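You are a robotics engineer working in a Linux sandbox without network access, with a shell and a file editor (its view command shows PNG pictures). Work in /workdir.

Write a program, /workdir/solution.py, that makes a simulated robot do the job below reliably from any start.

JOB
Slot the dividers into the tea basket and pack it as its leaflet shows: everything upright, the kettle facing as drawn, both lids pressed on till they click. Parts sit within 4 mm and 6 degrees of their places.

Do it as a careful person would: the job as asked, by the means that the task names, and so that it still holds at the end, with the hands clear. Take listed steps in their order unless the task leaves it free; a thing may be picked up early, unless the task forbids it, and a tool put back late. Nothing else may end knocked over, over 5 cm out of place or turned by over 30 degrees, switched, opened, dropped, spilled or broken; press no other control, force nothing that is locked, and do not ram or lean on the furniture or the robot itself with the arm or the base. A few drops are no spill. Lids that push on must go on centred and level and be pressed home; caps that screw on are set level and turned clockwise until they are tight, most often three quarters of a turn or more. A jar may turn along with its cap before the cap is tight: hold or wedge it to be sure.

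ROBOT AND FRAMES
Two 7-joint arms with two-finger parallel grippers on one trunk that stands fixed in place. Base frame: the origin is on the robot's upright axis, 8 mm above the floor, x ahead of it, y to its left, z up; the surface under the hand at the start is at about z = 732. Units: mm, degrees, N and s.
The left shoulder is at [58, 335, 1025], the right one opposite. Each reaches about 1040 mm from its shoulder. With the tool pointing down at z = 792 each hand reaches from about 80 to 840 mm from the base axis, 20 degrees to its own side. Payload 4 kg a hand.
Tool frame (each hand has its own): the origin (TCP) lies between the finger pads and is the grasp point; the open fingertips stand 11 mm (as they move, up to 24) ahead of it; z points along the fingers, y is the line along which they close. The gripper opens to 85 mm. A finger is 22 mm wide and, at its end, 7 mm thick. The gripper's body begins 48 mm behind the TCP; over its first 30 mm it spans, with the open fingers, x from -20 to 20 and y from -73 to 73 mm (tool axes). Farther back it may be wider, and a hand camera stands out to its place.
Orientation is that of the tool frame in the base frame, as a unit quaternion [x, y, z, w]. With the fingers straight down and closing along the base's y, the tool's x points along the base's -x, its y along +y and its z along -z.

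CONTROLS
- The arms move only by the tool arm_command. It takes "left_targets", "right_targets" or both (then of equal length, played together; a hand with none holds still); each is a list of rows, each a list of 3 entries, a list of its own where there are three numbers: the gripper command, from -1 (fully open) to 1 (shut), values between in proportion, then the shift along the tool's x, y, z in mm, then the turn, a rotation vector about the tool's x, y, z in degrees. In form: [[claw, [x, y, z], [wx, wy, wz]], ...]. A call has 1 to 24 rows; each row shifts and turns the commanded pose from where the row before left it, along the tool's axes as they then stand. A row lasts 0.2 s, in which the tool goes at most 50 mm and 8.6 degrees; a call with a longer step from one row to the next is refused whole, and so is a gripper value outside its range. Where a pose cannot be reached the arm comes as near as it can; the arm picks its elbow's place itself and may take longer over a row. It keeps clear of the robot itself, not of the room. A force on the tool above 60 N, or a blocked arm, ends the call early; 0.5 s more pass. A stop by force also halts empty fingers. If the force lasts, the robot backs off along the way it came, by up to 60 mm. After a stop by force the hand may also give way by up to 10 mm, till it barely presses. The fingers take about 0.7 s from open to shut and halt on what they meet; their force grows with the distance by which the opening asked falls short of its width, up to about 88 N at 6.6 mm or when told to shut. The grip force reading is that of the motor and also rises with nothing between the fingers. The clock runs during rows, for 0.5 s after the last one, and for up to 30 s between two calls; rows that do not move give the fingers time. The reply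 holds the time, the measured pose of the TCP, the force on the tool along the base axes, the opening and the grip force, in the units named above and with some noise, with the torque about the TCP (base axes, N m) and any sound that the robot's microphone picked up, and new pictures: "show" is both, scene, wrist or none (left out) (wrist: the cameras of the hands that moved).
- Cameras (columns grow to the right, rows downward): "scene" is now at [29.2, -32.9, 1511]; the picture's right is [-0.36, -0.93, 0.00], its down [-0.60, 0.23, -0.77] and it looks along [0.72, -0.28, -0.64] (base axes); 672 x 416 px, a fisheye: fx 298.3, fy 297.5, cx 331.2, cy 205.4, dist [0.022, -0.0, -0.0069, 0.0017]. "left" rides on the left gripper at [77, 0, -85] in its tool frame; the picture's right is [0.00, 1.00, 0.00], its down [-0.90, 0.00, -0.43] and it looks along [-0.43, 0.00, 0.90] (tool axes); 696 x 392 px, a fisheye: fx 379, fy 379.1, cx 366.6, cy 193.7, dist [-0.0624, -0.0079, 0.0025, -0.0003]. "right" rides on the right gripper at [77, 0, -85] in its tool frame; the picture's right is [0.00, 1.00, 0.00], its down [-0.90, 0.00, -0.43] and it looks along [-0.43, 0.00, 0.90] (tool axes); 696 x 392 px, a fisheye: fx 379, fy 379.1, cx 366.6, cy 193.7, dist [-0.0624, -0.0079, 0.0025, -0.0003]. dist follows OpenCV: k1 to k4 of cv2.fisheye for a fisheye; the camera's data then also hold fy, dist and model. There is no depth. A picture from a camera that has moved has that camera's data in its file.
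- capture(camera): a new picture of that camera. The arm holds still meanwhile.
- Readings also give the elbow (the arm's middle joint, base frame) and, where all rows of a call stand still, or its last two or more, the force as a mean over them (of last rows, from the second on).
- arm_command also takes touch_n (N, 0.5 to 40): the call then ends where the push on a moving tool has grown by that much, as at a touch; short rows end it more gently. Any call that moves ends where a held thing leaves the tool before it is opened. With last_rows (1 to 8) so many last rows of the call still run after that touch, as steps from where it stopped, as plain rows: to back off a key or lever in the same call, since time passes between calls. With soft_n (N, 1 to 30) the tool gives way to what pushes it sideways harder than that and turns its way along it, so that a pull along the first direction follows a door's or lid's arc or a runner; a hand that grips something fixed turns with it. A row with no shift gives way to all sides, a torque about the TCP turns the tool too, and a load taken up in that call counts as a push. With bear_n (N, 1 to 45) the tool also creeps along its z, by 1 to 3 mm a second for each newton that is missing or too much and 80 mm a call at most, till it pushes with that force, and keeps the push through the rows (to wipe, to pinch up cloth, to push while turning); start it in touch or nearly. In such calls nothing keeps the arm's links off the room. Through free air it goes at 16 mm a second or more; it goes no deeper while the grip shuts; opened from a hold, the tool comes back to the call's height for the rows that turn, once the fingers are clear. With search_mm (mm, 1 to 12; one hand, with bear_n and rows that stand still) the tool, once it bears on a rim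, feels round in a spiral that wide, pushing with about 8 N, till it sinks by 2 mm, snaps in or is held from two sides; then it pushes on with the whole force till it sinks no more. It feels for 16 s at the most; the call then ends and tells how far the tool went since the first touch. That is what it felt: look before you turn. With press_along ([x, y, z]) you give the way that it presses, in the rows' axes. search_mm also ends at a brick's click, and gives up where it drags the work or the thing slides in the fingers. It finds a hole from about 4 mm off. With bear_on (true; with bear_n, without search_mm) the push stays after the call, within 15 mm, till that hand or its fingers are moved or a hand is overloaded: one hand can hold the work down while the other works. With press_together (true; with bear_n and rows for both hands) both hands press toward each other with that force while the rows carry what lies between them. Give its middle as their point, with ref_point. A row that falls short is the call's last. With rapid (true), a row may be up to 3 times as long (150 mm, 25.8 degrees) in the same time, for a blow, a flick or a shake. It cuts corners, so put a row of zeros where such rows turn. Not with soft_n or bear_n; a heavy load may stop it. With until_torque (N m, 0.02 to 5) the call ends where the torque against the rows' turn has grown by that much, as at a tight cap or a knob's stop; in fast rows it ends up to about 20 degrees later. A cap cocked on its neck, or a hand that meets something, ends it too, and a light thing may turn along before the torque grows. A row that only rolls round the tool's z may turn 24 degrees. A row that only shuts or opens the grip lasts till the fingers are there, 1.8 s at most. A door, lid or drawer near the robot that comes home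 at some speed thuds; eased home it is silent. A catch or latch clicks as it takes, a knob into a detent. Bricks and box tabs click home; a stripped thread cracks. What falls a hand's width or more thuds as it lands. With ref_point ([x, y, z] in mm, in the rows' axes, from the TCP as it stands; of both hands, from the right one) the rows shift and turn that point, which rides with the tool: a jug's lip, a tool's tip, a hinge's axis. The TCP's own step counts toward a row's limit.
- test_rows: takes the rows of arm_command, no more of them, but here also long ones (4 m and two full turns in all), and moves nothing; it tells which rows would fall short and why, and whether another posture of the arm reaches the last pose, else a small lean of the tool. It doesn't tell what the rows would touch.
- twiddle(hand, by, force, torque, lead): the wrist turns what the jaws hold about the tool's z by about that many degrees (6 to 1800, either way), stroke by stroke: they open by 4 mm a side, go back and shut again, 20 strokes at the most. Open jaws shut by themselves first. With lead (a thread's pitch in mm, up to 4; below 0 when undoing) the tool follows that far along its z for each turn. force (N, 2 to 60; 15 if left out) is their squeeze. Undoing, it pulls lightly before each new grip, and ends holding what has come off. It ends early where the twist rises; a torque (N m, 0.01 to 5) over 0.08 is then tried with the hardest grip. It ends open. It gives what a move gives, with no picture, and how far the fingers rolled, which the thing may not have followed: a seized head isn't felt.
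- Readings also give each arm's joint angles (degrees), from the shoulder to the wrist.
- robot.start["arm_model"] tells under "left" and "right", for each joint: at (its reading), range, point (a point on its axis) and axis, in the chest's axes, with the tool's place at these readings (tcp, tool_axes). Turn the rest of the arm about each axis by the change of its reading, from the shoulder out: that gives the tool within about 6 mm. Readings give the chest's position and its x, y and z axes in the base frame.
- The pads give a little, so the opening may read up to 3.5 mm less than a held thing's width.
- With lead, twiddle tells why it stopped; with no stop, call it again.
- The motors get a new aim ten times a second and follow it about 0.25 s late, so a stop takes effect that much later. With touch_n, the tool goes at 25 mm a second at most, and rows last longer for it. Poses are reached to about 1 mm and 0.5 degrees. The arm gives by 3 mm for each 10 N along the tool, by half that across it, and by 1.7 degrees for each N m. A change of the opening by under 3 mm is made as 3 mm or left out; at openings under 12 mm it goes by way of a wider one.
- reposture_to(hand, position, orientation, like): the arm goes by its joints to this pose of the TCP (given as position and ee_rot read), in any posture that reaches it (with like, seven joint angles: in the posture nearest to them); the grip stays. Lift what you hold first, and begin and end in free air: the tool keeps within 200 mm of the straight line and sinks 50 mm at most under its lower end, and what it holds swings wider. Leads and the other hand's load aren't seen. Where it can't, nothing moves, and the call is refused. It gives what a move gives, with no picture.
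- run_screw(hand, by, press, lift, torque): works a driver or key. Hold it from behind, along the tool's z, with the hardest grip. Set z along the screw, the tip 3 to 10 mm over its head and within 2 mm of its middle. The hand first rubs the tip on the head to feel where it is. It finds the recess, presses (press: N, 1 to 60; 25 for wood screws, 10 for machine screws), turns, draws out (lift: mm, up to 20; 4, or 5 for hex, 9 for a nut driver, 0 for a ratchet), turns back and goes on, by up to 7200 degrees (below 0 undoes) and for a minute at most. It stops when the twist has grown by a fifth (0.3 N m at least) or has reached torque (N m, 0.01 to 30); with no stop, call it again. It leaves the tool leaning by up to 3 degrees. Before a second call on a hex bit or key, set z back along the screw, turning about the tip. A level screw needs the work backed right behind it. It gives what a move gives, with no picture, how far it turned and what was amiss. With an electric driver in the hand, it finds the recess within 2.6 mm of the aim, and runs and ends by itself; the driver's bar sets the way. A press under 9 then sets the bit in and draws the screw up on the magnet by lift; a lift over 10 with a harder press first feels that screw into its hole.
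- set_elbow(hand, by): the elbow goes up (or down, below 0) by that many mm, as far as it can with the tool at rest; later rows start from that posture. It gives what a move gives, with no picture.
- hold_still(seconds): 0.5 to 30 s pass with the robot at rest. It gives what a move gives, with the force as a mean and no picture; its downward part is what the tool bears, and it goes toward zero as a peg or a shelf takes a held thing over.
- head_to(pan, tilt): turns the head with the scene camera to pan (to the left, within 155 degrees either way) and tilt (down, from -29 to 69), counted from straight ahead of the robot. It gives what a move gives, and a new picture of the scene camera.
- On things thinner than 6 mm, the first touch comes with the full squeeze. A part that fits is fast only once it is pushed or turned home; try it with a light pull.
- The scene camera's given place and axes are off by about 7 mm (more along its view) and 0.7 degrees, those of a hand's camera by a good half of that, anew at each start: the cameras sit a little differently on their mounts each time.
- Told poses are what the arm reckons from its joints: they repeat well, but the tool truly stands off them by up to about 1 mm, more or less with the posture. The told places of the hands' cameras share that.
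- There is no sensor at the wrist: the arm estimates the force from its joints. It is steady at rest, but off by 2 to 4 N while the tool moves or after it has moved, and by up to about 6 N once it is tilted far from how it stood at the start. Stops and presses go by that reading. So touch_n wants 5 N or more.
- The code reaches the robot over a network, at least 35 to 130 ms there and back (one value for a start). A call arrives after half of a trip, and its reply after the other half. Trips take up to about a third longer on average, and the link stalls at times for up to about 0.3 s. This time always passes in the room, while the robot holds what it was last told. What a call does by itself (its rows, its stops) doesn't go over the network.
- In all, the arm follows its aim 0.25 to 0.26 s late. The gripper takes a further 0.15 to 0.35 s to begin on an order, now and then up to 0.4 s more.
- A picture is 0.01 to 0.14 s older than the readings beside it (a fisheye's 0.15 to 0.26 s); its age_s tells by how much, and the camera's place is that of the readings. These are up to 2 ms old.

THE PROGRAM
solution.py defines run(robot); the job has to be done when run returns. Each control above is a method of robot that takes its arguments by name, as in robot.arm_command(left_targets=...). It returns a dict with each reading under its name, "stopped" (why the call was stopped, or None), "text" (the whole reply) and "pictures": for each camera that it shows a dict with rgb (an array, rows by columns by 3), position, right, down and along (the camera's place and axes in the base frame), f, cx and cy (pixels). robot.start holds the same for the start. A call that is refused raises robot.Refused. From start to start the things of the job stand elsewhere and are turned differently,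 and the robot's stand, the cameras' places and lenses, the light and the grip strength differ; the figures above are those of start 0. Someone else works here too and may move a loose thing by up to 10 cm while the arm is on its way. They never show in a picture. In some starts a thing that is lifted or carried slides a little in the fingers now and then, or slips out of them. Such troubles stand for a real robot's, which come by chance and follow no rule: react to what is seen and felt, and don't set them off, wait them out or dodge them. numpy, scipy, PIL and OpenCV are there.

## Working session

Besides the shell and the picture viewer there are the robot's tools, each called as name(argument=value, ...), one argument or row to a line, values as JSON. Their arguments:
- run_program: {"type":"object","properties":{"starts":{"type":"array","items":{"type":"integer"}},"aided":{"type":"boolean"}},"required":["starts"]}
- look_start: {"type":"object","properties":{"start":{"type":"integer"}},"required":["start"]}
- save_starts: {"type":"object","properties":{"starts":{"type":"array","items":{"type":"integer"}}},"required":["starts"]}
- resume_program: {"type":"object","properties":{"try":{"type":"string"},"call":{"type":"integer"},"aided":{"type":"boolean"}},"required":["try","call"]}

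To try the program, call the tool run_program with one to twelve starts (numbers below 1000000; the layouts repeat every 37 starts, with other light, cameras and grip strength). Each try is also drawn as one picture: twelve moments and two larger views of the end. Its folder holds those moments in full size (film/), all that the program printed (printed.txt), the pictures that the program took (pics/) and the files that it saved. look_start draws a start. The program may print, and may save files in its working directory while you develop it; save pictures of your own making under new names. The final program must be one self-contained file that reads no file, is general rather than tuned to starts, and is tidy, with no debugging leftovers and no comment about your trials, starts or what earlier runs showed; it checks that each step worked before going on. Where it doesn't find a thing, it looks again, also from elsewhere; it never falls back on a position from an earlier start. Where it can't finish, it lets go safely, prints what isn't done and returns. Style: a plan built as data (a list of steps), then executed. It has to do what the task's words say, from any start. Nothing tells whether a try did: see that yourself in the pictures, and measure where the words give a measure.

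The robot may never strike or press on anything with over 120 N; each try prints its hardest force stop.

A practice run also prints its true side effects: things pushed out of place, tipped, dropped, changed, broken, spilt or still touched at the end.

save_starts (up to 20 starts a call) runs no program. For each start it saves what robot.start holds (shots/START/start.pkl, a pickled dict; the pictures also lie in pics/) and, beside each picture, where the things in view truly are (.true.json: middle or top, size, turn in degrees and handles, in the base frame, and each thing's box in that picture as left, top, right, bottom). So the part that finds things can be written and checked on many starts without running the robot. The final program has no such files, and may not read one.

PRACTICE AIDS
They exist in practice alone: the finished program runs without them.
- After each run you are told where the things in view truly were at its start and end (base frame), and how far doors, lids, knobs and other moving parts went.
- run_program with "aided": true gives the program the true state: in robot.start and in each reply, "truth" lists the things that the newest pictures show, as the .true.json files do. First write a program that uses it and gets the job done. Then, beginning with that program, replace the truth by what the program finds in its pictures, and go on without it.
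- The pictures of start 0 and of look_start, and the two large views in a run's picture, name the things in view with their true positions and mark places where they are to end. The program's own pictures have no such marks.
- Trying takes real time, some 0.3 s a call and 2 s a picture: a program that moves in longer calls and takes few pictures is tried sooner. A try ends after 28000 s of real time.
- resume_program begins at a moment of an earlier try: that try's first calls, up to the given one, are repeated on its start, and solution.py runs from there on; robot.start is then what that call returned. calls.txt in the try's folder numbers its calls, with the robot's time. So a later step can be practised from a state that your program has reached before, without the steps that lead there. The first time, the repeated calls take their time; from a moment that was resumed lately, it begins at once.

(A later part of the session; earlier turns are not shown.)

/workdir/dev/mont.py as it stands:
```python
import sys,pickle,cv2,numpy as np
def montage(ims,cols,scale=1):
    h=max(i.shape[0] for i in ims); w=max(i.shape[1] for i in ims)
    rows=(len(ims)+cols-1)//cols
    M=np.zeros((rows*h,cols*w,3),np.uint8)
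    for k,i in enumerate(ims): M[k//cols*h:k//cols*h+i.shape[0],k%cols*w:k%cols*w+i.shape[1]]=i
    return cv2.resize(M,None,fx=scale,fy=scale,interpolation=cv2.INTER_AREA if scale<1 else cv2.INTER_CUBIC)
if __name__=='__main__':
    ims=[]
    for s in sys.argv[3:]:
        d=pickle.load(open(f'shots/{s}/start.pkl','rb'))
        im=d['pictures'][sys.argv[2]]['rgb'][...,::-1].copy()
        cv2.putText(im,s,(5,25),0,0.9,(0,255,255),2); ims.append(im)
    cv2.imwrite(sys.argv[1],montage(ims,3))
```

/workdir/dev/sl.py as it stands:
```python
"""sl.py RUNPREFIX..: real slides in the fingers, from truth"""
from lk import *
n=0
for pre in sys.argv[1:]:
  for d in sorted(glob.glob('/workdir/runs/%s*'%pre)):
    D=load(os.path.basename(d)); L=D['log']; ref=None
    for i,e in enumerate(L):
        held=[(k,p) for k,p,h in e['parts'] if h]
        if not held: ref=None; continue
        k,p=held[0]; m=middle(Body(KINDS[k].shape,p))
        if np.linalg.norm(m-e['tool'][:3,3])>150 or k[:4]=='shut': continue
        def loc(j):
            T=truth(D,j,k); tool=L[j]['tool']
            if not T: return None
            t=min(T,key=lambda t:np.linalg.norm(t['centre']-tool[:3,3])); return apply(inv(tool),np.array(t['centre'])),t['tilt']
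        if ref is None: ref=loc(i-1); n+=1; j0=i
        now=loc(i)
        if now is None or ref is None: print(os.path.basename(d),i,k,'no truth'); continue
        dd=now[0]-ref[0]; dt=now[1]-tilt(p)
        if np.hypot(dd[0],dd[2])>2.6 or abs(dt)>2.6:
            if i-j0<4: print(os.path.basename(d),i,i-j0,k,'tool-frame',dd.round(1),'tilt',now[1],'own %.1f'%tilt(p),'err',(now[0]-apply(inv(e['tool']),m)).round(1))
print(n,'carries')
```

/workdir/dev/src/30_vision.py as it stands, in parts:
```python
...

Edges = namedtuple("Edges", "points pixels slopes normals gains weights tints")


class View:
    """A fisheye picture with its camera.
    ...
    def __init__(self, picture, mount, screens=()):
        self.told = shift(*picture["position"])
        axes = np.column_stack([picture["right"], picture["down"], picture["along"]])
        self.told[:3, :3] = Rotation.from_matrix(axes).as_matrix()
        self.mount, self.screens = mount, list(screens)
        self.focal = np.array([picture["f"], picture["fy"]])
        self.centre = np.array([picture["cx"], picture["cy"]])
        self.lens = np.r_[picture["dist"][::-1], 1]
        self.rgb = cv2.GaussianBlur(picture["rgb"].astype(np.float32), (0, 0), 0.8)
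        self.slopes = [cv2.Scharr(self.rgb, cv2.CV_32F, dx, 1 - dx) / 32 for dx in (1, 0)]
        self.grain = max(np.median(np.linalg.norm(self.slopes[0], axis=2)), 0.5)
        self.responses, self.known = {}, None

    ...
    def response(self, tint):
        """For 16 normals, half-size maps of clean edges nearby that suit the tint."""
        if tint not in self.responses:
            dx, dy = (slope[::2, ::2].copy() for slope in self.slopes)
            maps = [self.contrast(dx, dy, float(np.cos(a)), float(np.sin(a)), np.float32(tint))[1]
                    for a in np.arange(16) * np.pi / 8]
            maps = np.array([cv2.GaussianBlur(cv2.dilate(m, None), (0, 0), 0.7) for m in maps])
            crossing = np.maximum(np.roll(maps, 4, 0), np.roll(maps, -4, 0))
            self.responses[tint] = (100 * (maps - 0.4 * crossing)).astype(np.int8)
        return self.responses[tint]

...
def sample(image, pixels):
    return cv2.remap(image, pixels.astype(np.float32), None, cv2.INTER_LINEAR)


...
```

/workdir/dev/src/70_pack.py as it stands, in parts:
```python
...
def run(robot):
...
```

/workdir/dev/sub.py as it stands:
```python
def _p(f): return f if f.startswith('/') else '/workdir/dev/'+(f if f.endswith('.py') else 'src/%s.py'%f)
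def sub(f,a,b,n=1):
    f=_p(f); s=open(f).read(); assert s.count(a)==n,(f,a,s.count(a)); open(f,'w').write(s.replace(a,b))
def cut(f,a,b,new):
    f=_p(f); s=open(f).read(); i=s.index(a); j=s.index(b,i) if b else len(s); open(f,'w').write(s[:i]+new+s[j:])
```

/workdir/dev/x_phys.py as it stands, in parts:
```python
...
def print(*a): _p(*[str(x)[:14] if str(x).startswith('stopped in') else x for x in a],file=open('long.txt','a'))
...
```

run_program(
  starts=[148,151,153,156,158,162,169,175,178,179,181,184],
  aided=true,
)

```text
start 148: the program ran to its end; ended at 1137 s after 725 calls; force stops 0; side effects: none; picture: runs/031_start148/film.png
truly, at the start (base frame, mm): purple tea basket middle [635.0, -23.0, 770.0], turned -80.0 degrees; short yellow divider middle [525.0, 392.0, 769.0], turned 10.0 degrees; notched blue divider middle [531.0, 359.0, 769.0], turned 10.0 degrees; short yellow divider middle [537.0, 325.0, 769.0], turned 10.0 degrees; plain white divider middle [543.0, 292.0, 769.0], turned 10.0 degrees; small travel kettle middle [615.0, 221.0, 802.0], turned -80.0 degrees; small tea glass middle [746.0, -266.0, 784.0], turned 166.0 degrees; small fluted cup middle [682.0, -525.0, 758.0], turned 7.0 degrees; small tea glass middle [769.0, -349.0, 784.0], turned 100.0 degrees; small fluted cup middle [660.0, -334.0, 775.0], turned -99.0 degrees; square sugar tub middle [532.0, -462.0, 771.0], turned -42.0 degrees; blue tissue pack middle [433.0, -131.0, 777.0], turned -21.0 degrees; black kettle lid middle [413.0, 195.0, 757.0], turned 100.0 degrees; pink tub lid middle [478.0, -321.0, 745.0], turned -162.0 degrees; divider stand middle [534.0, 342.0, 750.0], turned -80.0 degrees; wooden packing board middle [598.0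, -14.0, 736.0], turned -80.0 degrees
truly, at the end (base frame, mm): purple tea basket middle [634.0, -22.0, 770.0], turned -79.0 degrees; short yellow divider middle [679.0, -83.0, 767.0], turned 101.0 degrees; notched blue divider middle [647.0, -89.0, 767.0], turned -169.0 degrees; short yellow divider middle [614.0, -95.0, 767.0], turned 100.0 degrees; plain white divider middle [634.0, -18.0, 767.0], turned 11.0 degrees; small travel kettle middle [620.0, 50.0, 806.0], turned -79.0 degrees; small tea glass middle [718.0, -113.0, 788.0], turned 170.0 degrees; small fluted cup middle [653.0, -125.0, 779.0], turned 85.0 degrees; small tea glass middle [705.0, -40.0, 788.0], turned 102.0 degrees; small fluted cup middle [640.0, -53.0, 779.0], turned -97.0 degrees; square sugar tub middle [577.0, -65.0, 775.0], turned -80.0 degrees; blue tissue pack middle [589.0, -137.0, 785.0], turned -80.0 degrees; black kettle lid middle [636.0, 53.0, 875.0], turned 101.0 degrees; pink tub lid middle [577.0, -65.0, 804.0], turned -170.0 degrees; divider stand middle [534.0, 342.0, 750.0], turned -80.0 degrees; chrome thumb nut middle [568.0, 519.0, 740.0], turned 100.0 degrees
The basket is packed.
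calls 725 t3708 c349 something is in the way at the cup 1

start 151: the program ran to its end; ended at 1093 s after 780 calls; force stops 0; side effects: none; picture: runs/031_start151/film.png
truly, at the start (base frame, mm): purple tea basket middle [597.0, -20.0, 781.0], turned -99.0 degrees; short yellow divider middle [622.0, 421.0, 781.0], turned -11.0 degrees; notched blue divider middle [616.0, 388.0, 781.0], turned -11.0 degrees; short yellow divider middle [609.0, 354.0, 781.0], turned -11.0 degrees; plain white divider middle [602.0, 321.0, 781.0], turned -11.0 degrees; small travel kettle middle [644.0, 228.0, 814.0], turned -101.0 degrees; small tea glass middle [609.0, -266.0, 795.0], turned -44.0 degrees; small fluted cup middle [516.0, -293.0, 786.0], turned -114.0 degrees; small tea glass middle [662.0, -369.0, 780.0], turned 124.0 degrees; small fluted cup middle [460.0, -404.0, 786.0], turned -112.0 degrees; square sugar tub middle [363.0, -255.0, 783.0], turned 50.0 degrees; blue tissue pack middle [304.0, -82.0, 757.0], turned -99.0 degrees; black kettle lid middle [404.0, 45.0, 769.0], turned 19.0 degrees; pink tub lid middle [309.0, -335.0, 758.0], turned -150.0 degrees; wooden packing board middle [541.0, 16.0, 748.0], turned -101.0 degrees; divider stand middle [612.0, 371.0, 762.0], turned -101.0 degrees
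truly, at the end (base frame, mm): purple tea basket middle [599.0, -16.0, 781.0], turned -100.0 degrees; short yellow divider middle [620.0, -89.0, 779.0], turned 80.0 degrees; notched blue divider middle [588.0, -84.0, 779.0], turned 170.0 degrees; short yellow divider middle [555.0, -79.0, 779.0], turned 80.0 degrees; plain white divider middle [600.0, -12.0, 779.0], turned -10.0 degrees; small travel kettle middle [611.0, 58.0, 818.0], turned -100.0 degrees; small tea glass middle [659.0, -58.0, 799.0], turned -43.0 degrees; small fluted cup middle [594.0, -47.0, 790.0], turned -115.0 degrees; small tea glass middle [646.0, -130.0, 799.0], turned 116.0 degrees; small fluted cup middle [582.0, -120.0, 790.0], turned -112.0 degrees; square sugar tub middle [529.0, -36.0, 787.0], turned 79.0 degrees; blue tissue pack middle [516.0, -107.0, 797.0], turned 80.0 degrees; black kettle lid middle [627.0, 55.0, 886.0], turned 17.0 degrees; pink tub lid middle [529.0, -36.0, 816.0], turned 170.0 degrees; divider stand middle [614.0, 378.0, 762.0], turned -101.0 degrees
The basket is packed.
calls 780 t3862 c638 the kettle is not where it was; c703 the kettle lid did not come up 2

start 153: the program ran to its end; ended at 1185 s after 792 calls; force stops 0; side effects: none; picture: runs/031_start153/film.png
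truly, at the start (base frame, mm): purple tea basket middle [632.0, 17.0, 769.0], turned -76.0 degrees; short yellow divider middle [495.0, 424.0, 769.0], turned 14.0 degrees; notched blue divider middle [503.0, 391.0, 769.0], turned 14.0 degrees; short yellow divider middle [512.0, 358.0, 769.0], turned 14.0 degrees; plain white divider middle [520.0, 325.0, 769.0], turned 14.0 degrees; small travel kettle middle [597.0, 259.0, 801.0], turned -76.0 degrees; small tea glass middle [781.0, -192.0, 783.0], turned -173.0 degrees; small fluted cup middle [804.0, -278.0, 774.0], turned -81.0 degrees; small tea glass middle [814.0, -444.0, 755.0], turned 5.0 degrees; small fluted cup middle [701.0, -381.0, 774.0], turned -161.0 degrees; square sugar tub middle [449.0, -282.0, 754.0], turned 3.0 degrees; blue tissue pack middle [464.0, 57.0, 781.0], turned -71.0 degrees; black kettle lid middle [382.0, 191.0, 756.0], turned -66.0 degrees; pink tub lid middle [610.0, -379.0, 747.0], turned 42.0 degrees; divider stand middle [508.0, 374.0, 750.0], turned -76.0 degrees; wooden packing board middle [595.0, 23.0, 736.0], turned -76.0 degrees
truly, at the end (base frame, mm): purple tea basket middle [632.0, 19.0, 769.0], turned -76.0 degrees; short yellow divider middle [680.0, -41.0, 767.0], turned 104.0 degrees; notched blue divider middle [648.0, -49.0, 767.0], turned -166.0 degrees; short yellow divider middle [617.0, -57.0, 767.0], turned 104.0 degrees; plain white divider middle [631.0, 23.0, 767.0], turned 14.0 degrees; small travel kettle middle [615.0, 90.0, 805.0], turned -75.0 degrees; small tea glass middle [704.0, 3.0, 787.0], turned -177.0 degrees; small fluted cup middle [657.0, -84.0, 778.0], turned -23.0 degrees; small tea glass middle [721.0, -68.0, 787.0], turned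 43.0 degrees; small fluted cup middle [640.0, -12.0, 778.0], turned -158.0 degrees; square sugar tub middle [575.0, -29.0, 775.0], turned -166.0 degrees; blue tissue pack middle [593.0, -99.0, 785.0], turned -76.0 degrees; black kettle lid middle [630.0, 94.0, 874.0], turned -156.0 degrees; pink tub lid middle [575.0, -29.0, 804.0], turned 14.0 degrees; divider stand middle [507.0, 375.0, 750.0], turned -76.0 degrees
The basket is packed.
calls 792 t3820 c293 the cup did not come up 1

start 156: the program ran to its end; ended at 1210 s after 796 calls; force stops 0; side effects: none; picture: runs/031_start156/film.png
truly, at the start (base frame, mm): purple tea basket middle [542.0, 48.0, 779.0], turned -85.0 degrees; short yellow divider middle [470.0, 472.0, 779.0], turned 5.0 degrees; notched blue divider middle [473.0, 438.0, 779.0], turned 5.0 degrees; short yellow divider middle [476.0, 404.0, 779.0], turned 5.0 degrees; plain white divider middle [479.0, 370.0, 779.0], turned 5.0 degrees; small travel kettle middle [545.0, 293.0, 811.0], turned -85.0 degrees; small tea glass middle [596.0, -440.0, 765.0], turned 14.0 degrees; small fluted cup middle [682.0, -254.0, 784.0], turned -105.0 degrees; small tea glass middle [680.0, -435.0, 765.0], turned -166.0 degrees; small fluted cup middle [547.0, -297.0, 784.0], turned 95.0 degrees; square sugar tub middle [486.0, -187.0, 781.0], turned -33.0 degrees; blue tissue pack middle [379.0, -263.0, 791.0], turned -94.0 degrees; black kettle lid middle [362.0, -16.0, 767.0], turned 168.0 degrees; pink tub lid middle [398.0, -342.0, 757.0], turned -153.0 degrees; wooden packing board middle [506.0, 60.0, 746.0], turned -85.0 degrees; divider stand middle [475.0, 421.0, 760.0], turned -85.0 degrees
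truly, at the end (base frame, mm): purple tea basket middle [542.0, 48.0, 779.0], turned -85.0 degrees; short yellow divider middle [580.0, -18.0, 777.0], turned -85.0 degrees; notched blue divider middle [548.0, -21.0, 777.0], turned 5.0 degrees; short yellow divider middle [515.0, -24.0, 777.0], turned -85.0 degrees; plain white divider middle [542.0, 52.0, 777.0], turned 5.0 degrees; small travel kettle middle [535.0, 119.0, 815.0], turned -85.0 degrees; small tea glass middle [616.0, -51.0, 797.0], turned 99.0 degrees; small fluted cup middle [545.0, 16.0, 788.0], turned -101.0 degrees; small tea glass middle [612.0, 23.0, 797.0], turned -125.0 degrees; small fluted cup middle [551.0, -57.0, 788.0], turned 95.0 degrees; square sugar tub middle [480.0, 10.0, 785.0], turned 5.0 degrees; blue tissue pack middle [486.0, -62.0, 795.0], turned -85.0 degrees; black kettle lid middle [550.0, 120.0, 884.0], turned 168.0 degrees; pink tub lid middle [480.0, 10.0, 814.0], turned -85.0 degrees; divider stand middle [475.0, 421.0, 760.0], turned -85.0 degrees; chrome thumb nut middle [536.0, 578.0, 750.0], turned 94.0 degrees
The basket is packed.
calls 796 t3777 c505 the glass did not come up 1

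start 158: the program ran to its end; ended at 1073 s after 749 calls; force stops 0; side effects: none; picture: runs/031_start158/film.png
truly, at the start (base frame, mm): purple tea basket middle [649.0, -15.0, 782.0], turned -83.0 degrees; short yellow divider middle [566.0, 406.0, 782.0], turned 7.0 degrees; notched blue divider middle [570.0, 372.0, 782.0], turned 7.0 degrees; short yellow divider middle [574.0, 339.0, 782.0], turned 7.0 degrees; plain white divider middle [577.0, 305.0, 782.0], turned 7.0 degrees; small travel kettle middle [646.0, 229.0, 814.0], turned -83.0 degrees; small tea glass middle [794.0, -226.0, 796.0], turned 170.0 degrees; small fluted cup middle [705.0, -230.0, 787.0], turned -67.0 degrees; small tea glass middle [711.0, -512.0, 768.0], turned -115.0 degrees; small fluted cup middle [751.0, -327.0, 787.0], turned 4.0 degrees; square sugar tub middle [454.0, -7.0, 784.0], turned 159.0 degrees; blue tissue pack middle [435.0, -385.0, 758.0], turned -90.0 degrees; black kettle lid middle [445.0, 135.0, 770.0], turned -171.0 degrees; pink tub lid middle [593.0, -394.0, 760.0], turned 119.0 degrees; wooden packing board middle [613.0, -4.0, 749.0], turned -83.0 degrees; divider stand middle [572.0, 355.0, 763.0], turned -83.0 degrees
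truly, at the end (base frame, mm): purple tea basket middle [650.0, -15.0, 782.0], turned -83.0 degrees; short yellow divider middle [625.0, -87.0, 780.0], turned -83.0 degrees; notched blue divider middle [658.0, -83.0, 780.0], turned -173.0 degrees; short yellow divider middle [691.0, -79.0, 780.0], turned 97.0 degrees; plain white divider middle [649.0, -11.0, 780.0], turned 7.0 degrees; small travel kettle middle [642.0, 57.0, 818.0], turned -82.0 degrees; small tea glass middle [720.0, -39.0, 800.0], turned 171.0 degrees; small fluted cup middle [654.0, -48.0, 791.0], turned -112.0 degrees; small tea glass middle [728.0, -112.0, 800.0], turned -81.0 degrees; small fluted cup middle [663.0, -119.0, 791.0], turned 3.0 degrees; square sugar tub middle [589.0, -55.0, 788.0], turned -173.0 degrees; blue tissue pack middle [598.0, -126.0, 798.0], turned -83.0 degrees; black kettle lid middle [658.0, 59.0, 887.0], turned -170.0 degrees; pink tub lid middle [589.0, -55.0, 817.0], turned 97.0 degrees; divider stand middle [572.0, 356.0, 763.0], turned -83.0 degrees; chrome thumb nut middle [621.0, 498.0, 753.0], turned 97.0 degrees
The basket is packed.
calls 749 t3734 c172 the yellow divider did not come up 1

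start 162: the program ran to its end; ended at 1057 s after 730 calls; force stops 0; side effects: none; picture: runs/031_start162/film.png
truly, at the start (base frame, mm): purple tea basket middle [623.0, 52.0, 769.0], turned -89.0 degrees; short yellow divider middle [582.0, 479.0, 769.0], turned 1.0 degrees; notched blue divider middle [582.0, 445.0, 769.0], turned 1.0 degrees; short yellow divider middle [583.0, 411.0, 769.0], turned 1.0 degrees; plain white divider middle [583.0, 377.0, 769.0], turned 1.0 degrees; small travel kettle middle [643.0, 295.0, 801.0], turned -89.0 degrees; small tea glass middle [682.0, -211.0, 783.0], turned 178.0 degrees; small fluted cup middle [601.0, -189.0, 774.0], turned 91.0 degrees; small tea glass middle [702.0, -292.0, 783.0], turned 91.0 degrees; small fluted cup middle [679.0, -434.0, 758.0], turned -174.0 degrees; square sugar tub middle [447.0, -10.0, 771.0], turned -145.0 degrees; blue tissue pack middle [370.0, 116.0, 745.0], turned -82.0 degrees; black kettle lid middle [417.0, 380.0, 756.0], turned -177.0 degrees; pink tub lid middle [417.0, -275.0, 743.0], turned 167.0 degrees; wooden packing board middle [587.0, 66.0, 736.0], turned -89.0 degrees; divider stand middle [582.0, 428.0, 750.0], turned -89.0 degrees
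truly, at the end (base frame, mm): purple tea basket middle [622.0, 50.0, 769.0], turned -90.0 degrees; short yellow divider middle [655.0, -19.0, 767.0], turned 91.0 degrees; notched blue divider middle [623.0, -18.0, 767.0], turned 0.0 degrees; short yellow divider middle [590.0, -18.0, 767.0], turned 90.0 degrees; plain white divider middle [622.0, 54.0, 767.0], turned 0.0 degrees; small travel kettle middle [621.0, 124.0, 805.0], turned -89.0 degrees; small tea glass middle [689.0, 19.0, 787.0], turned -125.0 degrees; small fluted cup middle [622.0, 18.0, 778.0], turned 92.0 degrees; small tea glass middle [689.0, -54.0, 787.0], turned 90.0 degrees; small fluted cup middle [623.0, -56.0, 778.0], turned -146.0 degrees; square sugar tub middle [558.0, 18.0, 775.0], turned -180.0 degrees; blue tissue pack middle [557.0, -56.0, 785.0], turned 91.0 degrees; black kettle lid middle [636.0, 124.0, 874.0], turned -105.0 degrees; pink tub lid middle [558.0, 18.0, 804.0], turned -180.0 degrees; divider stand middle [582.0, 428.0, 750.0], turned -89.0 degrees
The basket is packed.
calls 730 t3928  0

start 169: the simulator could not run this start; take another

start 175: the program ran to its end; ended at 1270 s after 672 calls; force stops 0; side effects: none; picture: runs/031_start175/film.png
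truly, at the start (base frame, mm): purple tea basket middle [659.0, 10.0, 771.0], turned 106.0 degrees; short yellow divider middle [482.0, 416.0, 771.0], turned 14.0 degrees; notched blue divider middle [490.0, 383.0, 771.0], turned 14.0 degrees; short yellow divider middle [499.0, 350.0, 771.0], turned 14.0 degrees; plain white divider middle [507.0, 317.0, 771.0], turned 14.0 degrees; small travel kettle middle [585.0, 251.0, 804.0], turned -76.0 degrees; small tea glass middle [818.0, -277.0, 785.0], turned -84.0 degrees; small fluted cup middle [666.0, -248.0, 776.0], turned -58.0 degrees; small tea glass middle [780.0, -377.0, 785.0], turned 96.0 degrees; small fluted cup middle [699.0, -395.0, 776.0], turned -49.0 degrees; square sugar tub middle [449.0, -67.0, 773.0], turned 92.0 degrees; blue tissue pack middle [341.0, 101.0, 747.0], turned 73.0 degrees; black kettle lid middle [407.0, 195.0, 759.0], turned 5.0 degrees; pink tub lid middle [543.0, -233.0, 750.0], turned -162.0 degrees; wooden packing board middle [583.0, 16.0, 738.0], turned -76.0 degrees; divider stand middle [495.0, 367.0, 752.0], turned -76.0 degrees
truly, at the end (base frame, mm): purple tea basket middle [660.0, 10.0, 771.0], turned 106.0 degrees; short yellow divider middle [610.0, 68.0, 769.0], turned -74.0 degrees; notched blue divider middle [642.0, 77.0, 769.0], turned 16.0 degrees; short yellow divider middle [674.0, 86.0, 769.0], turned 106.0 degrees; plain white divider middle [661.0, 6.0, 769.0], turned 16.0 degrees; small travel kettle middle [682.0, -60.0, 808.0], turned 105.0 degrees; small tea glass middle [569.0, 95.0, 789.0], turned -98.0 degrees; small fluted cup middle [652.0, 41.0, 780.0], turned -57.0 degrees; small tea glass middle [589.0, 24.0, 789.0], turned 96.0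 degrees; small fluted cup middle [632.0, 112.0, 780.0], turned 13.0 degrees; blue tissue pack middle [695.0, 129.0, 787.0], turned 106.0 degrees; black kettle lid middle [666.0, -64.0, 876.0], turned 81.0 degrees; pink tub lid middle [713.0, 58.0, 806.0], turned 106.0 degrees; divider stand middle [494.0, 368.0, 752.0], turned -76.0 degrees; chrome thumb nut middle [517.0, 545.0, 742.0], turned 104.0 degrees
The basket is packed.
calls 672 t3934  0

start 178: the program ran to its end; ended at 1089 s after 803 calls; force stops 0; side effects: none; picture: runs/031_start178/film.png
truly, at the start (base frame, mm): purple tea basket middle [505.0, -7.0, 780.0], turned -84.0 degrees; short yellow divider middle [424.0, 415.0, 779.0], turned 6.0 degrees; notched blue divider middle [428.0, 381.0, 779.0], turned 6.0 degrees; short yellow divider middle [431.0, 347.0, 779.0], turned 6.0 degrees; plain white divider middle [435.0, 314.0, 779.0], turned 6.0 degrees; small travel kettle middle [503.0, 237.0, 812.0], turned -84.0 degrees; small tea glass middle [619.0, -213.0, 794.0], turned 81.0 degrees; small fluted cup middle [513.0, -234.0, 785.0], turned 44.0 degrees; small tea glass middle [588.0, -497.0, 766.0], turned 7.0 degrees; small fluted cup middle [579.0, -334.0, 785.0], turned -63.0 degrees; square sugar tub middle [292.0, -214.0, 765.0], turned 65.0 degrees; blue tissue pack middle [350.0, -327.0, 791.0], turned -52.0 degrees; black kettle lid middle [352.0, -131.0, 767.0], turned 37.0 degrees; pink tub lid middle [374.0, -405.0, 758.0], turned 87.0 degrees; wooden packing board middle [468.0, 4.0, 746.0], turned -84.0 degrees; divider stand middle [429.0, 364.0, 760.0], turned -84.0 degrees
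truly, at the end (base frame, mm): purple tea basket middle [504.0, -4.0, 780.0], turned -84.0 degrees; short yellow divider middle [544.0, -69.0, 777.0], turned 96.0 degrees; notched blue divider middle [512.0, -73.0, 777.0], turned 7.0 degrees; short yellow divider middle [480.0, -76.0, 777.0], turned 97.0 degrees; plain white divider middle [504.0, 0.0, 777.0], turned 6.0 degrees; small travel kettle middle [495.0, 69.0, 816.0], turned -83.0 degrees; small tea glass middle [574.0, -28.0, 798.0], turned 81.0 degrees; small fluted cup middle [516.0, -109.0, 789.0], turned 42.0 degrees; small tea glass middle [581.0, -100.0, 798.0], turned -23.0 degrees; small fluted cup middle [509.0, -35.0, 789.0], turned -63.0 degrees; square sugar tub middle [444.0, -42.0, 785.0], turned 95.0 degrees; blue tissue pack middle [451.0, -115.0, 795.0], turned -83.0 degrees; black kettle lid middle [511.0, 71.0, 885.0], turned 41.0 degrees; pink tub lid middle [444.0, -42.0, 814.0], turned 6.0 degrees; divider stand middle [429.0, 365.0, 760.0], turned -84.0 degrees; chrome thumb nut middle [514.0, 534.0, 750.0], turned 93.0 degrees
The basket is packed.
calls 803 t3907 c694 the kettle did not come up 1

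start 179: the program did not end by itself; ended at 218 s after 94 calls; force stops 0; side effects: none; picture: runs/031_start179/film.png
truly, at the start (base frame, mm): purple tea basket middle [672.0, 33.0, 782.0], turned -77.0 degrees; short yellow divider middle [521.0, 429.0, 782.0], turned 13.0 degrees; notched blue divider middle [528.0, 396.0, 782.0], turned 13.0 degrees; short yellow divider middle [536.0, 363.0, 782.0], turned 13.0 degrees; plain white divider middle [543.0, 330.0, 782.0], turned 13.0 degrees; small travel kettle middle [620.0, 262.0, 814.0], turned -77.0 degrees; small tea glass middle [799.0, -164.0, 796.0], turned -106.0 degrees; small fluted cup middle [820.0, -275.0, 787.0], turned -120.0 degrees; small tea glass middle [854.0, -447.0, 768.0], turned 12.0 degrees; small fluted cup middle [735.0, -472.0, 770.0], turned 4.0 degrees; square sugar tub middle [492.0, -254.0, 779.0], turned -61.0 degrees; blue tissue pack middle [654.0, -264.0, 794.0], turned -37.0 degrees; black kettle lid middle [429.0, 189.0, 770.0], turned -126.0 degrees; pink tub lid middle [566.0, -430.0, 757.0], turned 21.0 degrees; wooden packing board middle [613.0, 27.0, 749.0], turned -77.0 degrees; divider stand middle [532.0, 380.0, 763.0], turned -77.0 degrees
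truly, at the end (base frame, mm): purple tea basket middle [672.0, 33.0, 782.0], turned -77.0 degrees; short yellow divider middle [521.0, 429.0, 782.0], turned 13.0 degrees; notched blue divider middle [528.0, 396.0, 782.0], turned 13.0 degrees; short yellow divider middle [536.0, 363.0, 782.0], turned 13.0 degrees; plain white divider middle [543.0, 330.0, 782.0], turned 13.0 degrees; small travel kettle middle [620.0, 262.0, 814.0], turned -77.0 degrees; small tea glass middle [799.0, -164.0, 796.0], turned -106.0 degrees; small fluted cup middle [820.0, -275.0, 787.0], turned -120.0 degrees; small tea glass middle [854.0, -447.0, 768.0], turned 12.0 degrees; small fluted cup middle [735.0, -472.0, 770.0], turned 4.0 degrees; square sugar tub middle [492.0, -254.0, 779.0], turned -61.0 degrees; blue tissue pack middle [654.0, -264.0, 794.0], turned -37.0 degrees; black kettle lid middle [429.0, 189.0, 770.0], turned -126.0 degrees; pink tub lid middle [566.0, -430.0, 757.0], turned 21.0 degrees; divider stand middle [532.0, 380.0, 763.0], turned -77.0 degrees

start 181: the simulator could not run this start; take another

start 184: the program ran to its end; ended at 994 s after 694 calls; force stops 0; side effects: none; picture: runs/031_start184/film.png
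truly, at the start (base frame, mm): purple tea basket middle [721.0, -5.0, 773.0], turned -92.0 degrees; short yellow divider middle [703.0, 424.0, 772.0], turned -2.0 degrees; notched blue divider middle [701.0, 390.0, 772.0], turned -2.0 degrees; short yellow divider middle [700.0, 356.0, 772.0], turned -2.0 degrees; plain white divider middle [699.0, 322.0, 772.0], turned -2.0 degrees; small travel kettle middle [754.0, 237.0, 805.0], turned -92.0 degrees; small tea glass middle [765.0, -277.0, 787.0], turned 80.0 degrees; small fluted cup middle [687.0, -244.0, 778.0], turned 88.0 degrees; small tea glass middle [795.0, -416.0, 787.0], turned -140.0 degrees; small fluted cup middle [712.0, -357.0, 778.0], turned 83.0 degrees; square sugar tub middle [552.0, 34.0, 774.0], turned -152.0 degrees; blue tissue pack middle [530.0, -275.0, 784.0], turned 50.0 degrees; black kettle lid middle [594.0, 260.0, 760.0], turned 2.0 degrees; pink tub lid middle [518.0, -388.0, 750.0], turned -93.0 degrees; divider stand middle [701.0, 373.0, 753.0], turned -92.0 degrees; wooden packing board middle [687.0, 11.0, 739.0], turned -92.0 degrees
truly, at the end (base frame, mm): purple tea basket middle [722.0, -3.0, 773.0], turned -92.0 degrees; short yellow divider middle [752.0, -73.0, 770.0], turned -92.0 degrees; notched blue divider middle [720.0, -72.0, 770.0], turned -2.0 degrees; short yellow divider middle [687.0, -71.0, 770.0], turned -92.0 degrees; plain white divider middle [722.0, 1.0, 770.0], turned -2.0 degrees; small travel kettle middle [724.0, 71.0, 809.0], turned -92.0 degrees; small tea glass middle [786.0, -36.0, 791.0], turned 128.0 degrees; small fluted cup middle [721.0, -36.0, 782.0], turned 149.0 degrees; small tea glass middle [784.0, -110.0, 791.0], turned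 -108.0 degrees; small fluted cup middle [719.0, -109.0, 782.0], turned 83.0 degrees; square sugar tub middle [656.0, -33.0, 778.0], turned 179.0 degrees; blue tissue pack middle [654.0, -106.0, 788.0], turned 88.0 degrees; black kettle lid middle [740.0, 70.0, 878.0], turned 80.0 degrees; pink tub lid middle [656.0, -33.0, 807.0], turned -2.0 degrees
The basket is packed.
calls 694 t3475 c247 the yellow divider did not come up; c417 the pink lid is not where it was 2
```

```bash
cd /workdir; ls runs/031_start179 runs/031_start169 runs/031_start181; tail -5 runs/031_start179/printed.txt; tail -12 runs/031_start179/long.txt; tail -3 runs/031_start179/calls.txt | cut -c1-200; free -m; cat /sys/fs/cgroup/memory.max /sys/fs/cgroup/memory.peak /sys/fs/cgroup/memory.events 2>/dev/null; cat dev/all0.time; cat dev/o1.txt | tail -2
```

```text
runs/031_start169:
long.txt
pics
printed.txt
solution.py

runs/031_start179:
calls.txt
film
film.png
long.txt
pics
printed.txt
solution.py

runs/031_start181:
long.txt
pics
printed.txt
solution.py
c68    seek cup 72 0.36 0.32 0.31 0.30 0.09 0.05
c68    seek sugar tub 432 1.13 1.10 1.06 0.31 0.31 0.30
c68    seek glass 72 0.36 0.30 0.26 0.15 0.18 0.12
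c78    seek sugar tub 1 1.10
c78   add sugar tub (499.6 -251.9 749.8 y-150.3 t15.5)
c78   examine sugar tub 1.13 (499.2 -252.4 750.1 y-150.7 t15.2) True 19
c78    seek cup 2016 0.96 0.96 0.41 0.37 0.34 0.29
c78    seek glass 2016 0.60 0.52 0.52 0.49 0.47 0.30
c94    seek cup 1 0.94
c94   add cup (732.4 -438.4 768.8 y-45.8 t87.9)
c94   examine cup 0.96 (731.0 -437.0 771.9 y24.6 t90.0) True 22
c94    seek glass 1104 0.46 0.44 0.39 0.00 0.27 0.00
92 216.7 s arm_command
93 217.5 s arm_command
94 217.5 s capture
               total        used        free      shared  buff/cache   available
Mem:            3984         366        3362          13         490        3618
Swap:              0           0           0

real	20m47.757s
user	34m39.468s
sys	0m2.413s
17 t97 rows1637 rep5 cup:r2L cup:r8U pink lid:r10 
55 t27 rows1398 rep10 
```

```bash
cd /workdir/dev; python chk.py 031 2>&1 | cut -c1-330; python sl.py 031 2>&1 | cut -c1-250 | head -30
```

```text
031_start148 basket [0.2 1.2] -0.5; sugar tub [-0.1  1.7 -1.9] y-0 t0; pink lid [-0.1  1.7 -1.2] y-0 t0
031_start151 basket [-0.1  0.5] 0.3; tissue pack [-1.3 -0.9  0.2] y-0 t180; kettle [-2.  -1.  -0.1] y-0 t0; kettle lid [-1.7  0.6 -1.1] y0 t0
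031_start153 basket [-0.5 -0.4] -0.2
031_start156 basket [-0.1 -0.3] 0.1; glass [-0.8  1.9 -0.1] y0 t0; kettle [ 1.7 -0.9 -1.1] y-0 t0; kettle lid [ 2.  -0.6 -1.2] y0 t0
031_start158 basket [ 1.1 -0.5] -0.3; tissue pack [-0.8  1.   0.6] y0 t180
031_start162 basket [-0.2 -0.9] 0.3; tissue pack [ 0.6 -0.   0.5] y1 t180
Traceback (most recent call last):
  File "/workdir/dev/chk.py", line 4, in <module>
    D=load(os.path.basename(d)); T=max([e['truth'] or [] for e in D['log'][-3:]][::-1],key=len)
  File "/workdir/dev/lk.py", line 5, in load
    D=pickle.load(open('/workdir/runs/'+r+'/log.pkl','rb')); return D
                  ~~~~^^^^^^^^^^^^^^^^^^^^^^^^^^^^^^^^^^^^
FileNotFoundError: [Errno 2] No such file or directory: '/workdir/runs/031_start169/log.pkl'
031_start148 55 0 cup tool-frame [ 2.5  3.  10.2] tilt 61 own 90.0 err [ 3.   1.7 10.4]
031_start151 79 0 tissue pack tool-frame [-0.7  0.5 -0.2] tilt 180 own 0.2 err [ 0.7  0.3 -1.6]
031_start151 81 2 tissue pack tool-frame [-0.7 -0.4  0.3] tilt 180 own 0.2 err [ 0.7 -0.6 -1.1]
031_start151 85 0 tissue pack tool-frame [-0.2 -0.5  0. ] tilt 179 own 0.1 err [-0.   0.1 -0.4]
031_start151 87 2 tissue pack tool-frame [-0.1 -0.5 -0.1] tilt 180 own 0.4 err [ 0.1  0.2 -0.5]
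031_start153 108 0 glass tool-frame [ 4.4 -2.1 -0.5] tilt 6 own 0.1 err [ 4.5 -1.2 -0.5]
031_start153 110 2 glass tool-frame [ 4.1 -2.6 -1.5] tilt 5 own 0.3 err [ 4.2 -1.7 -1.5]
031_start156 28 0 blue divider tool-frame [0.4 0.1 2.3] tilt 3 own 0.1 err [ 0.3 -0.2  2.1]
031_start156 30 2 blue divider tool-frame [0.2 0.8 2.7] tilt 1 own 0.1 err [ 0.2  0.5 -0.2]
031_start156 91 0 glass tool-frame [-4.2  0.1  1.4] tilt 80 own 85.1 err [-2.8  0.5  2.1]
031_start156 93 2 glass tool-frame [-4.1 -0.4  2. ] tilt 85 own 85.1 err [-0.7 -0.3 -0.3]
031_start156 121 0 kettle tool-frame [0.6 1.5 4.1] tilt 2 own 0.2 err [-0.6  1.4  5.6]
031_start156 123 2 kettle tool-frame [0.7 1.1 3.4] tilt 0 own 0.4 err [-1.1 -0.2  0.2]
031_start158 28 0 blue divider tool-frame [ 0.6 -1.4  2.5] tilt 3 own 0.0 err [0.8 0.1 1.6]
031_start158 30 2 blue divider tool-frame [ 0.7 -1.   3. ] tilt 1 own 0.1 err [0.7 0.5 0.3]
031_start158 75 0 tissue pack tool-frame [-0.8  0.9 -0. ] tilt 180 own 0.2 err [ 0.1  0.1 -0.7]
031_start158 77 2 tissue pack tool-frame [-0.6  1.6 -0.5] tilt 180 own 0.2 err [ 0.3  0.7 -1.2]
031_start158 81 0 tissue pack tool-frame [1.6 0.  0.6] tilt 180 own 0.3 err [ 0.8 -0.9 -0.6]
031_start158 83 2 tissue pack tool-frame [2.3 0.8 0.2] tilt 180 own 0.0 err [ 1.5 -0.1 -1. ]
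031_start158 99 0 glass tool-frame [ 1.3 -0.8  1.2] tilt 3 own 0.1 err [ 2.9 -0.6  0.5]
031_start158 101 2 glass tool-frame [ 1.  -0.3  0.8] tilt 4 own 0.2 err [ 2.6 -0.1  0.1]
031_start162 91 0 tissue pack tool-frame [-1.   1.5  0.2] tilt 180 own 0.3 err [ 0.9  0.9 -1.6]
031_start162 93 2 tissue pack tool-frame [-0.9  1.5  1. ] tilt 180 own 0.2 err [ 1.   0.9 -0.8]
031_start162 97 0 tissue pack tool-frame [-0.1 -0.   0.3] tilt 180 own 0.2 err [ 0.3  0.  -0.3]
031_start162 99 2 tissue pack tool-frame [-0.7  0.3  0.2] tilt 180 own 0.2 err [-0.3  0.3 -0.4]
Traceback (most recent call last):
  File "/workdir/dev/sl.py", line 6, in <module>
    D=load(os.path.basename(d)); L=D['log']; ref=None
  File "/workdir/dev/lk.py", line 5, in load
    D=pickle.load(open('/workdir/runs/'+r+'/log.pkl','rb')); return D
```

```bash
cd /workdir; for s in 169 181 179 162; do echo == $s; ls -l --time-style=full-iso runs/031_start$s/ | awk '{print $7,$9}'; ls -l --time-style=full-iso runs/031_start$s/pics/*.png | awk '{print substr($7,1,8)}' | head -30 | tr '\n' ' '; echo; done; grep -h BEARINGS runs/031*/long.txt; cat dev/ev5.py | head -40; cat dev/dbg.py | head -50
```

```text
== 169
 
15:57:31.041212459 long.txt
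15:35:54.933752842 pics
15:34:02.669576352 printed.txt
15:34:02.218846539 solution.py
00:00:00 00:00:00 00:00:00 00:00:00 00:00:00 00:00:00 00:00:00 00:00:00 00:00:00 00:00:00 00:00:00 00:00:00 00:00:00 00:00:00 00:00:00 00:00:00 00:00:00 00:00:00 
== 181
 
15:42:08.045183921 long.txt
15:41:47.440150257 pics
15:34:01.870694729 printed.txt
15:34:01.391520049 solution.py
00:00:00 00:00:00 00:00:00 00:00:00 00:00:00 00:00:00 00:00:00 00:00:00 00:00:00 00:00:00 00:00:00 00:00:00 00:00:00 00:00:00 00:00:00 00:00:00 00:00:00 00:00:00 00:00:00 00:00:00 00:00:00 
== 179
 
00:00:00.000000000 calls.txt
16:21:36.537257152 film
00:00:00.000000000 film.png
16:03:01.969222691 long.txt
16:02:45.964545542 pics
15:34:16.332744181 printed.txt
15:34:15.833415578 solution.py
00:00:00 00:00:00 00:00:00 00:00:00 00:00:00 00:00:00 00:00:00 00:00:00 00:00:00 00:00:00 00:00:00 00:00:00 00:00:00 00:00:00 00:00:00 00:00:00 00:00:00 00:00:00 00:00:00 00:00:00 00:00:00 00:00:00 00:00:00 00:00:00 00:00:00 00:00:00 00:00:00 
== 162
 
00:00:00.000000000 calls.txt
16:40:04.357291404 film
00:00:00.000000000 film.png
16:39:32.221290411 log.pkl
16:39:27.225290256 long.txt
16:39:32.197290410 mot.pkl
16:39:26.051341815 pics
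16:39:32.221290411 printed.txt
15:34:02.054804835 solution.py
00:00:00 00:00:00 00:00:00 00:00:00 00:00:00 00:00:00 00:00:00 00:00:00 00:00:00 00:00:00 00:00:00 00:00:00 00:00:00 00:00:00 00:00:00 00:00:00 00:00:00 00:00:00 00:00:00 00:00:00 00:00:00 00:00:00 00:00:00 00:00:00 00:00:00 00:00:00 00:00:00 00:00:00 00:00:00 00:00:00 
c108 BEARINGS [] t1663
c121 BEARINGS [] t2860
c132 BEARINGS [] t1714
c102 BEARINGS [] t1556
c77 BEARINGS [] t1700
c128 BEARINGS [] t3055
c78 BEARINGS [] t1617
c105 BEARINGS [] t2866
c72 BEARINGS [] t1372
from lk import *
def scene(r):
    f=sorted(glob.glob('/workdir/runs/%s/pics/*_scene.png'%r))[1]; j=json.load(open(f[:-3]+'json')); j['rgb']=cv2.imread(f)[...,::-1].copy(); return j
seen=set()
for d in sorted(glob.glob('/workdir/runs/018*')+glob.glob('/workdir/runs/02[013]*')):
  r=os.path.basename(d); st=int(r.split('start')[1])
  if st in seen or (st//3)%2!=int(sys.argv[1]): continue
  seen.add(st); D=load(r); b=[t for t in first_truth(D,20) if t['kind']=='board']; k=[t for t in first_truth(D,20) if t['kind']=='basket']
  class R: head_to=staticmethod(lambda **k:dict(pictures=dict(scene=scene(r))))
  room=Room(); S=Surveyor(R,room); t0=time.time(); S.overview(); t1=time.time(); basket,board=room.one(BASKET),room.one(BOARD)
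  B=shift(*b[0]['centre'])@shift(z=5)@turn(z=b[0]['yaw']); P={n:p for n,p,h in D['log'][13]['parts']}; board.set(P['basket']@inv(basket.pose)@board.pose); basket.set(P['basket']); e1=inv(B)@board.pose; w1=inv(B)@room.one(WALL).pose
  board.set(board.pose@shift(10,-70)@turn(z=2)); S.find_furniture([view(D,i) for i in range(14)],2); e2=inv(B)@board.pose; w=inv(B)@room.one(WALL).pose
  print(st,e1[:2,3].round(),round(heading(e1),1),e2[:2,3].round(),round(heading(e2),1),'wall',w1[0,3].round(),round(heading(w1)),w[0,3].round(),round(heading(w)),'t %.0f %.0f'%(t1-t0,time.time()-t1),flush=True)
import pickle,time,glob,sys,os,json
def load_src(*pre):
    return ''.join(open(f).read() for f in sorted(glob.glob('/workdir/dev/src/*.py')) if not pre or os.path.basename(f)[:2] in pre)
sys.path.insert(0,'/workdir/dev')
from mont import montage
import numpy as np,cv2
np.set_printoptions(linewidth=200,suppress=True,precision=2)
def overlay(view,bodies,scale=2,others=(),crop=True,size=None,rot=True,gain=1.0):
    im=view.raw[...,::-1].copy() if hasattr(view,'raw') else view.rgb[...,::-1].astype(np.uint8)
    P=[view.edges_of(b,[o for o in others if o is not b])[1] for b in bodies]
    A=np.vstack(P)
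    if crop and len(A):
        c=(A.min(0)+A.max(0))/2; r=(A.max(0)-A.min(0)).max()/2+12
        size=size or 400; scale=size/(2*r); o=c-r; W=H=size
    else: o=np.zeros(2); W,H=int(im.shape[1]*scale),int(im.shape[0]*scale)
    M=np.array([[scale,0,-o[0]*scale],[0,scale,-o[1]*scale]])
    out=cv2.convertScaleAbs(cv2.warpAffine(im,M,(W,H),flags=cv2.INTER_CUBIC),alpha=gain)
    for k,p in enumerate(P):
        for u in (p-o)*scale: cv2.circle(out,(int(u[0]*8),int(u[1]*8)),7,[(0,0,255),(0,255,0),(0,255,255),(255,0,255)][k%4],-1,cv2.LINE_AA,3)
    return out[::-1,::-1].copy() if rot else out
def setup(g):
    exec(load_src(),g)
    exec('''
def ps(p): return '(%.1f %.1f %.1f y%.1f t%.1f)'%(*p[:3,3],heading(p),tilt(p))
KINDS={k.name:k for k in list(globals().values()) if isinstance(k,Kind)}
def mkview(e,mount=None):
    if e['picture']['rgb'] is None: e['picture']['rgb']=cv2.imdecode(e['png'],1)[...,::-1].copy()
    v=View(e['picture'],e['mount'] if mount is None else mount,[Body(fingers(round(e['gap'])),e['tool'])]); v.gap=e['gap']; v.raw=e['picture']['rgb']; v.tool=e['tool']; v.hand=e['hand']; return v
def mkviews(D):
    last={e['hand']:e['mount'] for e in D['log']}; last.update(D.get('mounts',{}))
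    return [mkview(e,last[e['hand']].copy()) for e in D['log']]
''',g)
def label(im,t): cv2.putText(im,t,(4,16),0,0.5,(0,255,255),1,cv2.LINE_AA); return im
NAMES={'plain white divider':'white divider','notched blue divider':'blue divider','short yellow divider':'yellow divider','small travel kettle':'kettle','small tea glass':'glass','small fluted cup':'cup','square sugar tub':'sugar tub','blue tissue pack':'tissue pack','black kettle lid':'kettle lid','pink tub lid':'pink lid','purple tea basket':'basket','wooden packing board':'board','divider stand':'divider stand','tea basket leaflet':'leaflet'}
def first_truth(D,n=14):
    T=[]
    for e in D['log'][:n]:
        for t in e.get('truth') or []:
            if t['name'] in NAMES and not any(t['name']==u['name'] and np.linalg.norm(np.subtract(t['centre'],u['centre']))<5 for u in T): T.append(dict(t,kind=NAMES[t['name']]))
    return T
```

```bash
cd /workdir/dev; cat > t.py <<'E'
from sub import *
sub('30_vision','''        self.rgb = cv2.GaussianBlur(picture["rgb"].astype(np.float32), (0, 0), 0.8)
        self.slopes = [cv2.Scharr(self.rgb, cv2.CV_32F, dx, 1 - dx) / 32 for dx in (1, 0)]
        self.grain = max(np.median(np.linalg.norm(self.slopes[0], axis=2)), 0.5)
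''','''        smooth = cv2.GaussianBlur(picture["rgb"].astype(np.float32), (0, 0), 0.8)
        self.rgb = np.uint8(smooth + 0.5)
        self.slopes = [np.int16(cv2.Scharr(smooth, -1, dx, 1 - dx, scale=SLOPE_STEPS / 32)) for dx in (1, 0)]
        self.grain = max(float(np.median(np.linalg.norm(self.slopes[0], axis=2))), SLOPE_STEPS / 2)
''')
sub('30_vision','''Edges = namedtuple("Edges", "points pixels slopes normals gains weights tints")
''','''Edges = namedtuple("Edges", "points pixels slopes normals gains weights tints")

SLOPE_STEPS = 200               # to a change of one grey level per pixel
''')
sub('30_vision','slope[::2, ::2].copy() for','np.float32(slope[::2, ::2]) for')
sub('30_vision','''            self.responses[tint] = (100 * (maps - 0.4 * crossing)).astype(np.int8)
''','''            self.responses = dict([*self.responses.items(), (tint, np.int8(100 * (maps - 0.4 * crossing)))][-3:])
''')
sub('30_vision','return cv2.remap(image, pixels.astype(np.float32), None, cv2.INTER_LINEAR)','return np.float32(cv2.remap(image, np.float32(pixels), None, cv2.INTER_LINEAR))')
E
python t.py; export OMP_NUM_THREADS=1; python mem.py 031_start156; python -c "import numpy; print(numpy.__version__)"
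```

```text
import peak 92 MB now 92 MB cpu 0
load peak 104 MB now 96 MB cpu 0
views 14 peak 195 MB now 181 MB cpu 1
furniture peak 220 MB now 203 MB cpu 4
 examine glass 0.93 (587.0 -400.2 761.9 y-78.8 t85.0)
 examine glass 0.87 (672.0 -395.2 761.9 y-78.7 t85.0)
stock peak 235 MB now 218 MB cpu 71
[]
robot's trunk (0.0 0.0 0.0 y0.0 t0.0) 0.000; wall (524.0 -551.4 751.1 y-85.6 t0.0) 0.699; basket (542.4 47.5 751.1 y-85.0 t0.0) 0.692; basket floor (542.4 47.5 751.1 y-85.0 t0.0) 0.000; board (506.1 59.3 751.1 y-85.0 t0.0) 0.599; table (506.1 59.3 751.1 y-85.0 t0.0) 0.000; leaflet (776.6 -74.8 741.1 y-72.7 t0.0) 0.711; kettle lid (362.1 -16.2 751.1 y-84.5 t0.0) 0.423; kettle (560.7 293.4 751.1 y-85.0 t0.0) 0.542; cup (681.3 -254.7 751.1 y-84.3 t0.0) 0.627; cup (546.7 -298.5 751.1 y-84.8 t0.0) 0.623; tissue pack (379.5 -264.0 751.1 y86.2 t0.0) 0.607; sugar tub (486.5 -188.3 751.1 y-32.8 t0.0) 0.601; white divider (478.6 369.4 757.1 y4.9 t0.0) 0.734; blue divider (472.6 437.2 757.1 y4.9 t0.0) 0.532; yellow divider (475.6 403.3 757.1 y4.8 t0.0) 0.684; pink lid (398.2 -342.6 751.1 y-63.2 t0.0) 0.546; yellow divider (469.6 471.1 757.1 y4.9 t0.0) 0.505; glass (587.0 -400.2 761.9 y-78.8 t85.0) 0.466; glass (672.0 -395.2 761.9 y-78.7 t85.0) 0.436; divider stand (474.1 420.3 751.1 y4.9 t0.0) 0.224; 2.3.5
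```

```bash
cd /workdir/dev; export OMP_NUM_THREADS=1; /usr/bin/time -v python sim.py 3 2>&1 | egrep 'Maximum res|^3 ' || python - <<'E'
import subprocess,resource
print(subprocess.run('python sim.py 3',shell=True,capture_output=True,text=True).stdout, resource.getrusage(resource.RUSAGE_CHILDREN).ru_maxrss/1024)
E
```

```text
3 t71 rows1864 rep12 pink lid:r14 tissue p:r3L tissue p:r7U glass:r5U 
 166.796875
```

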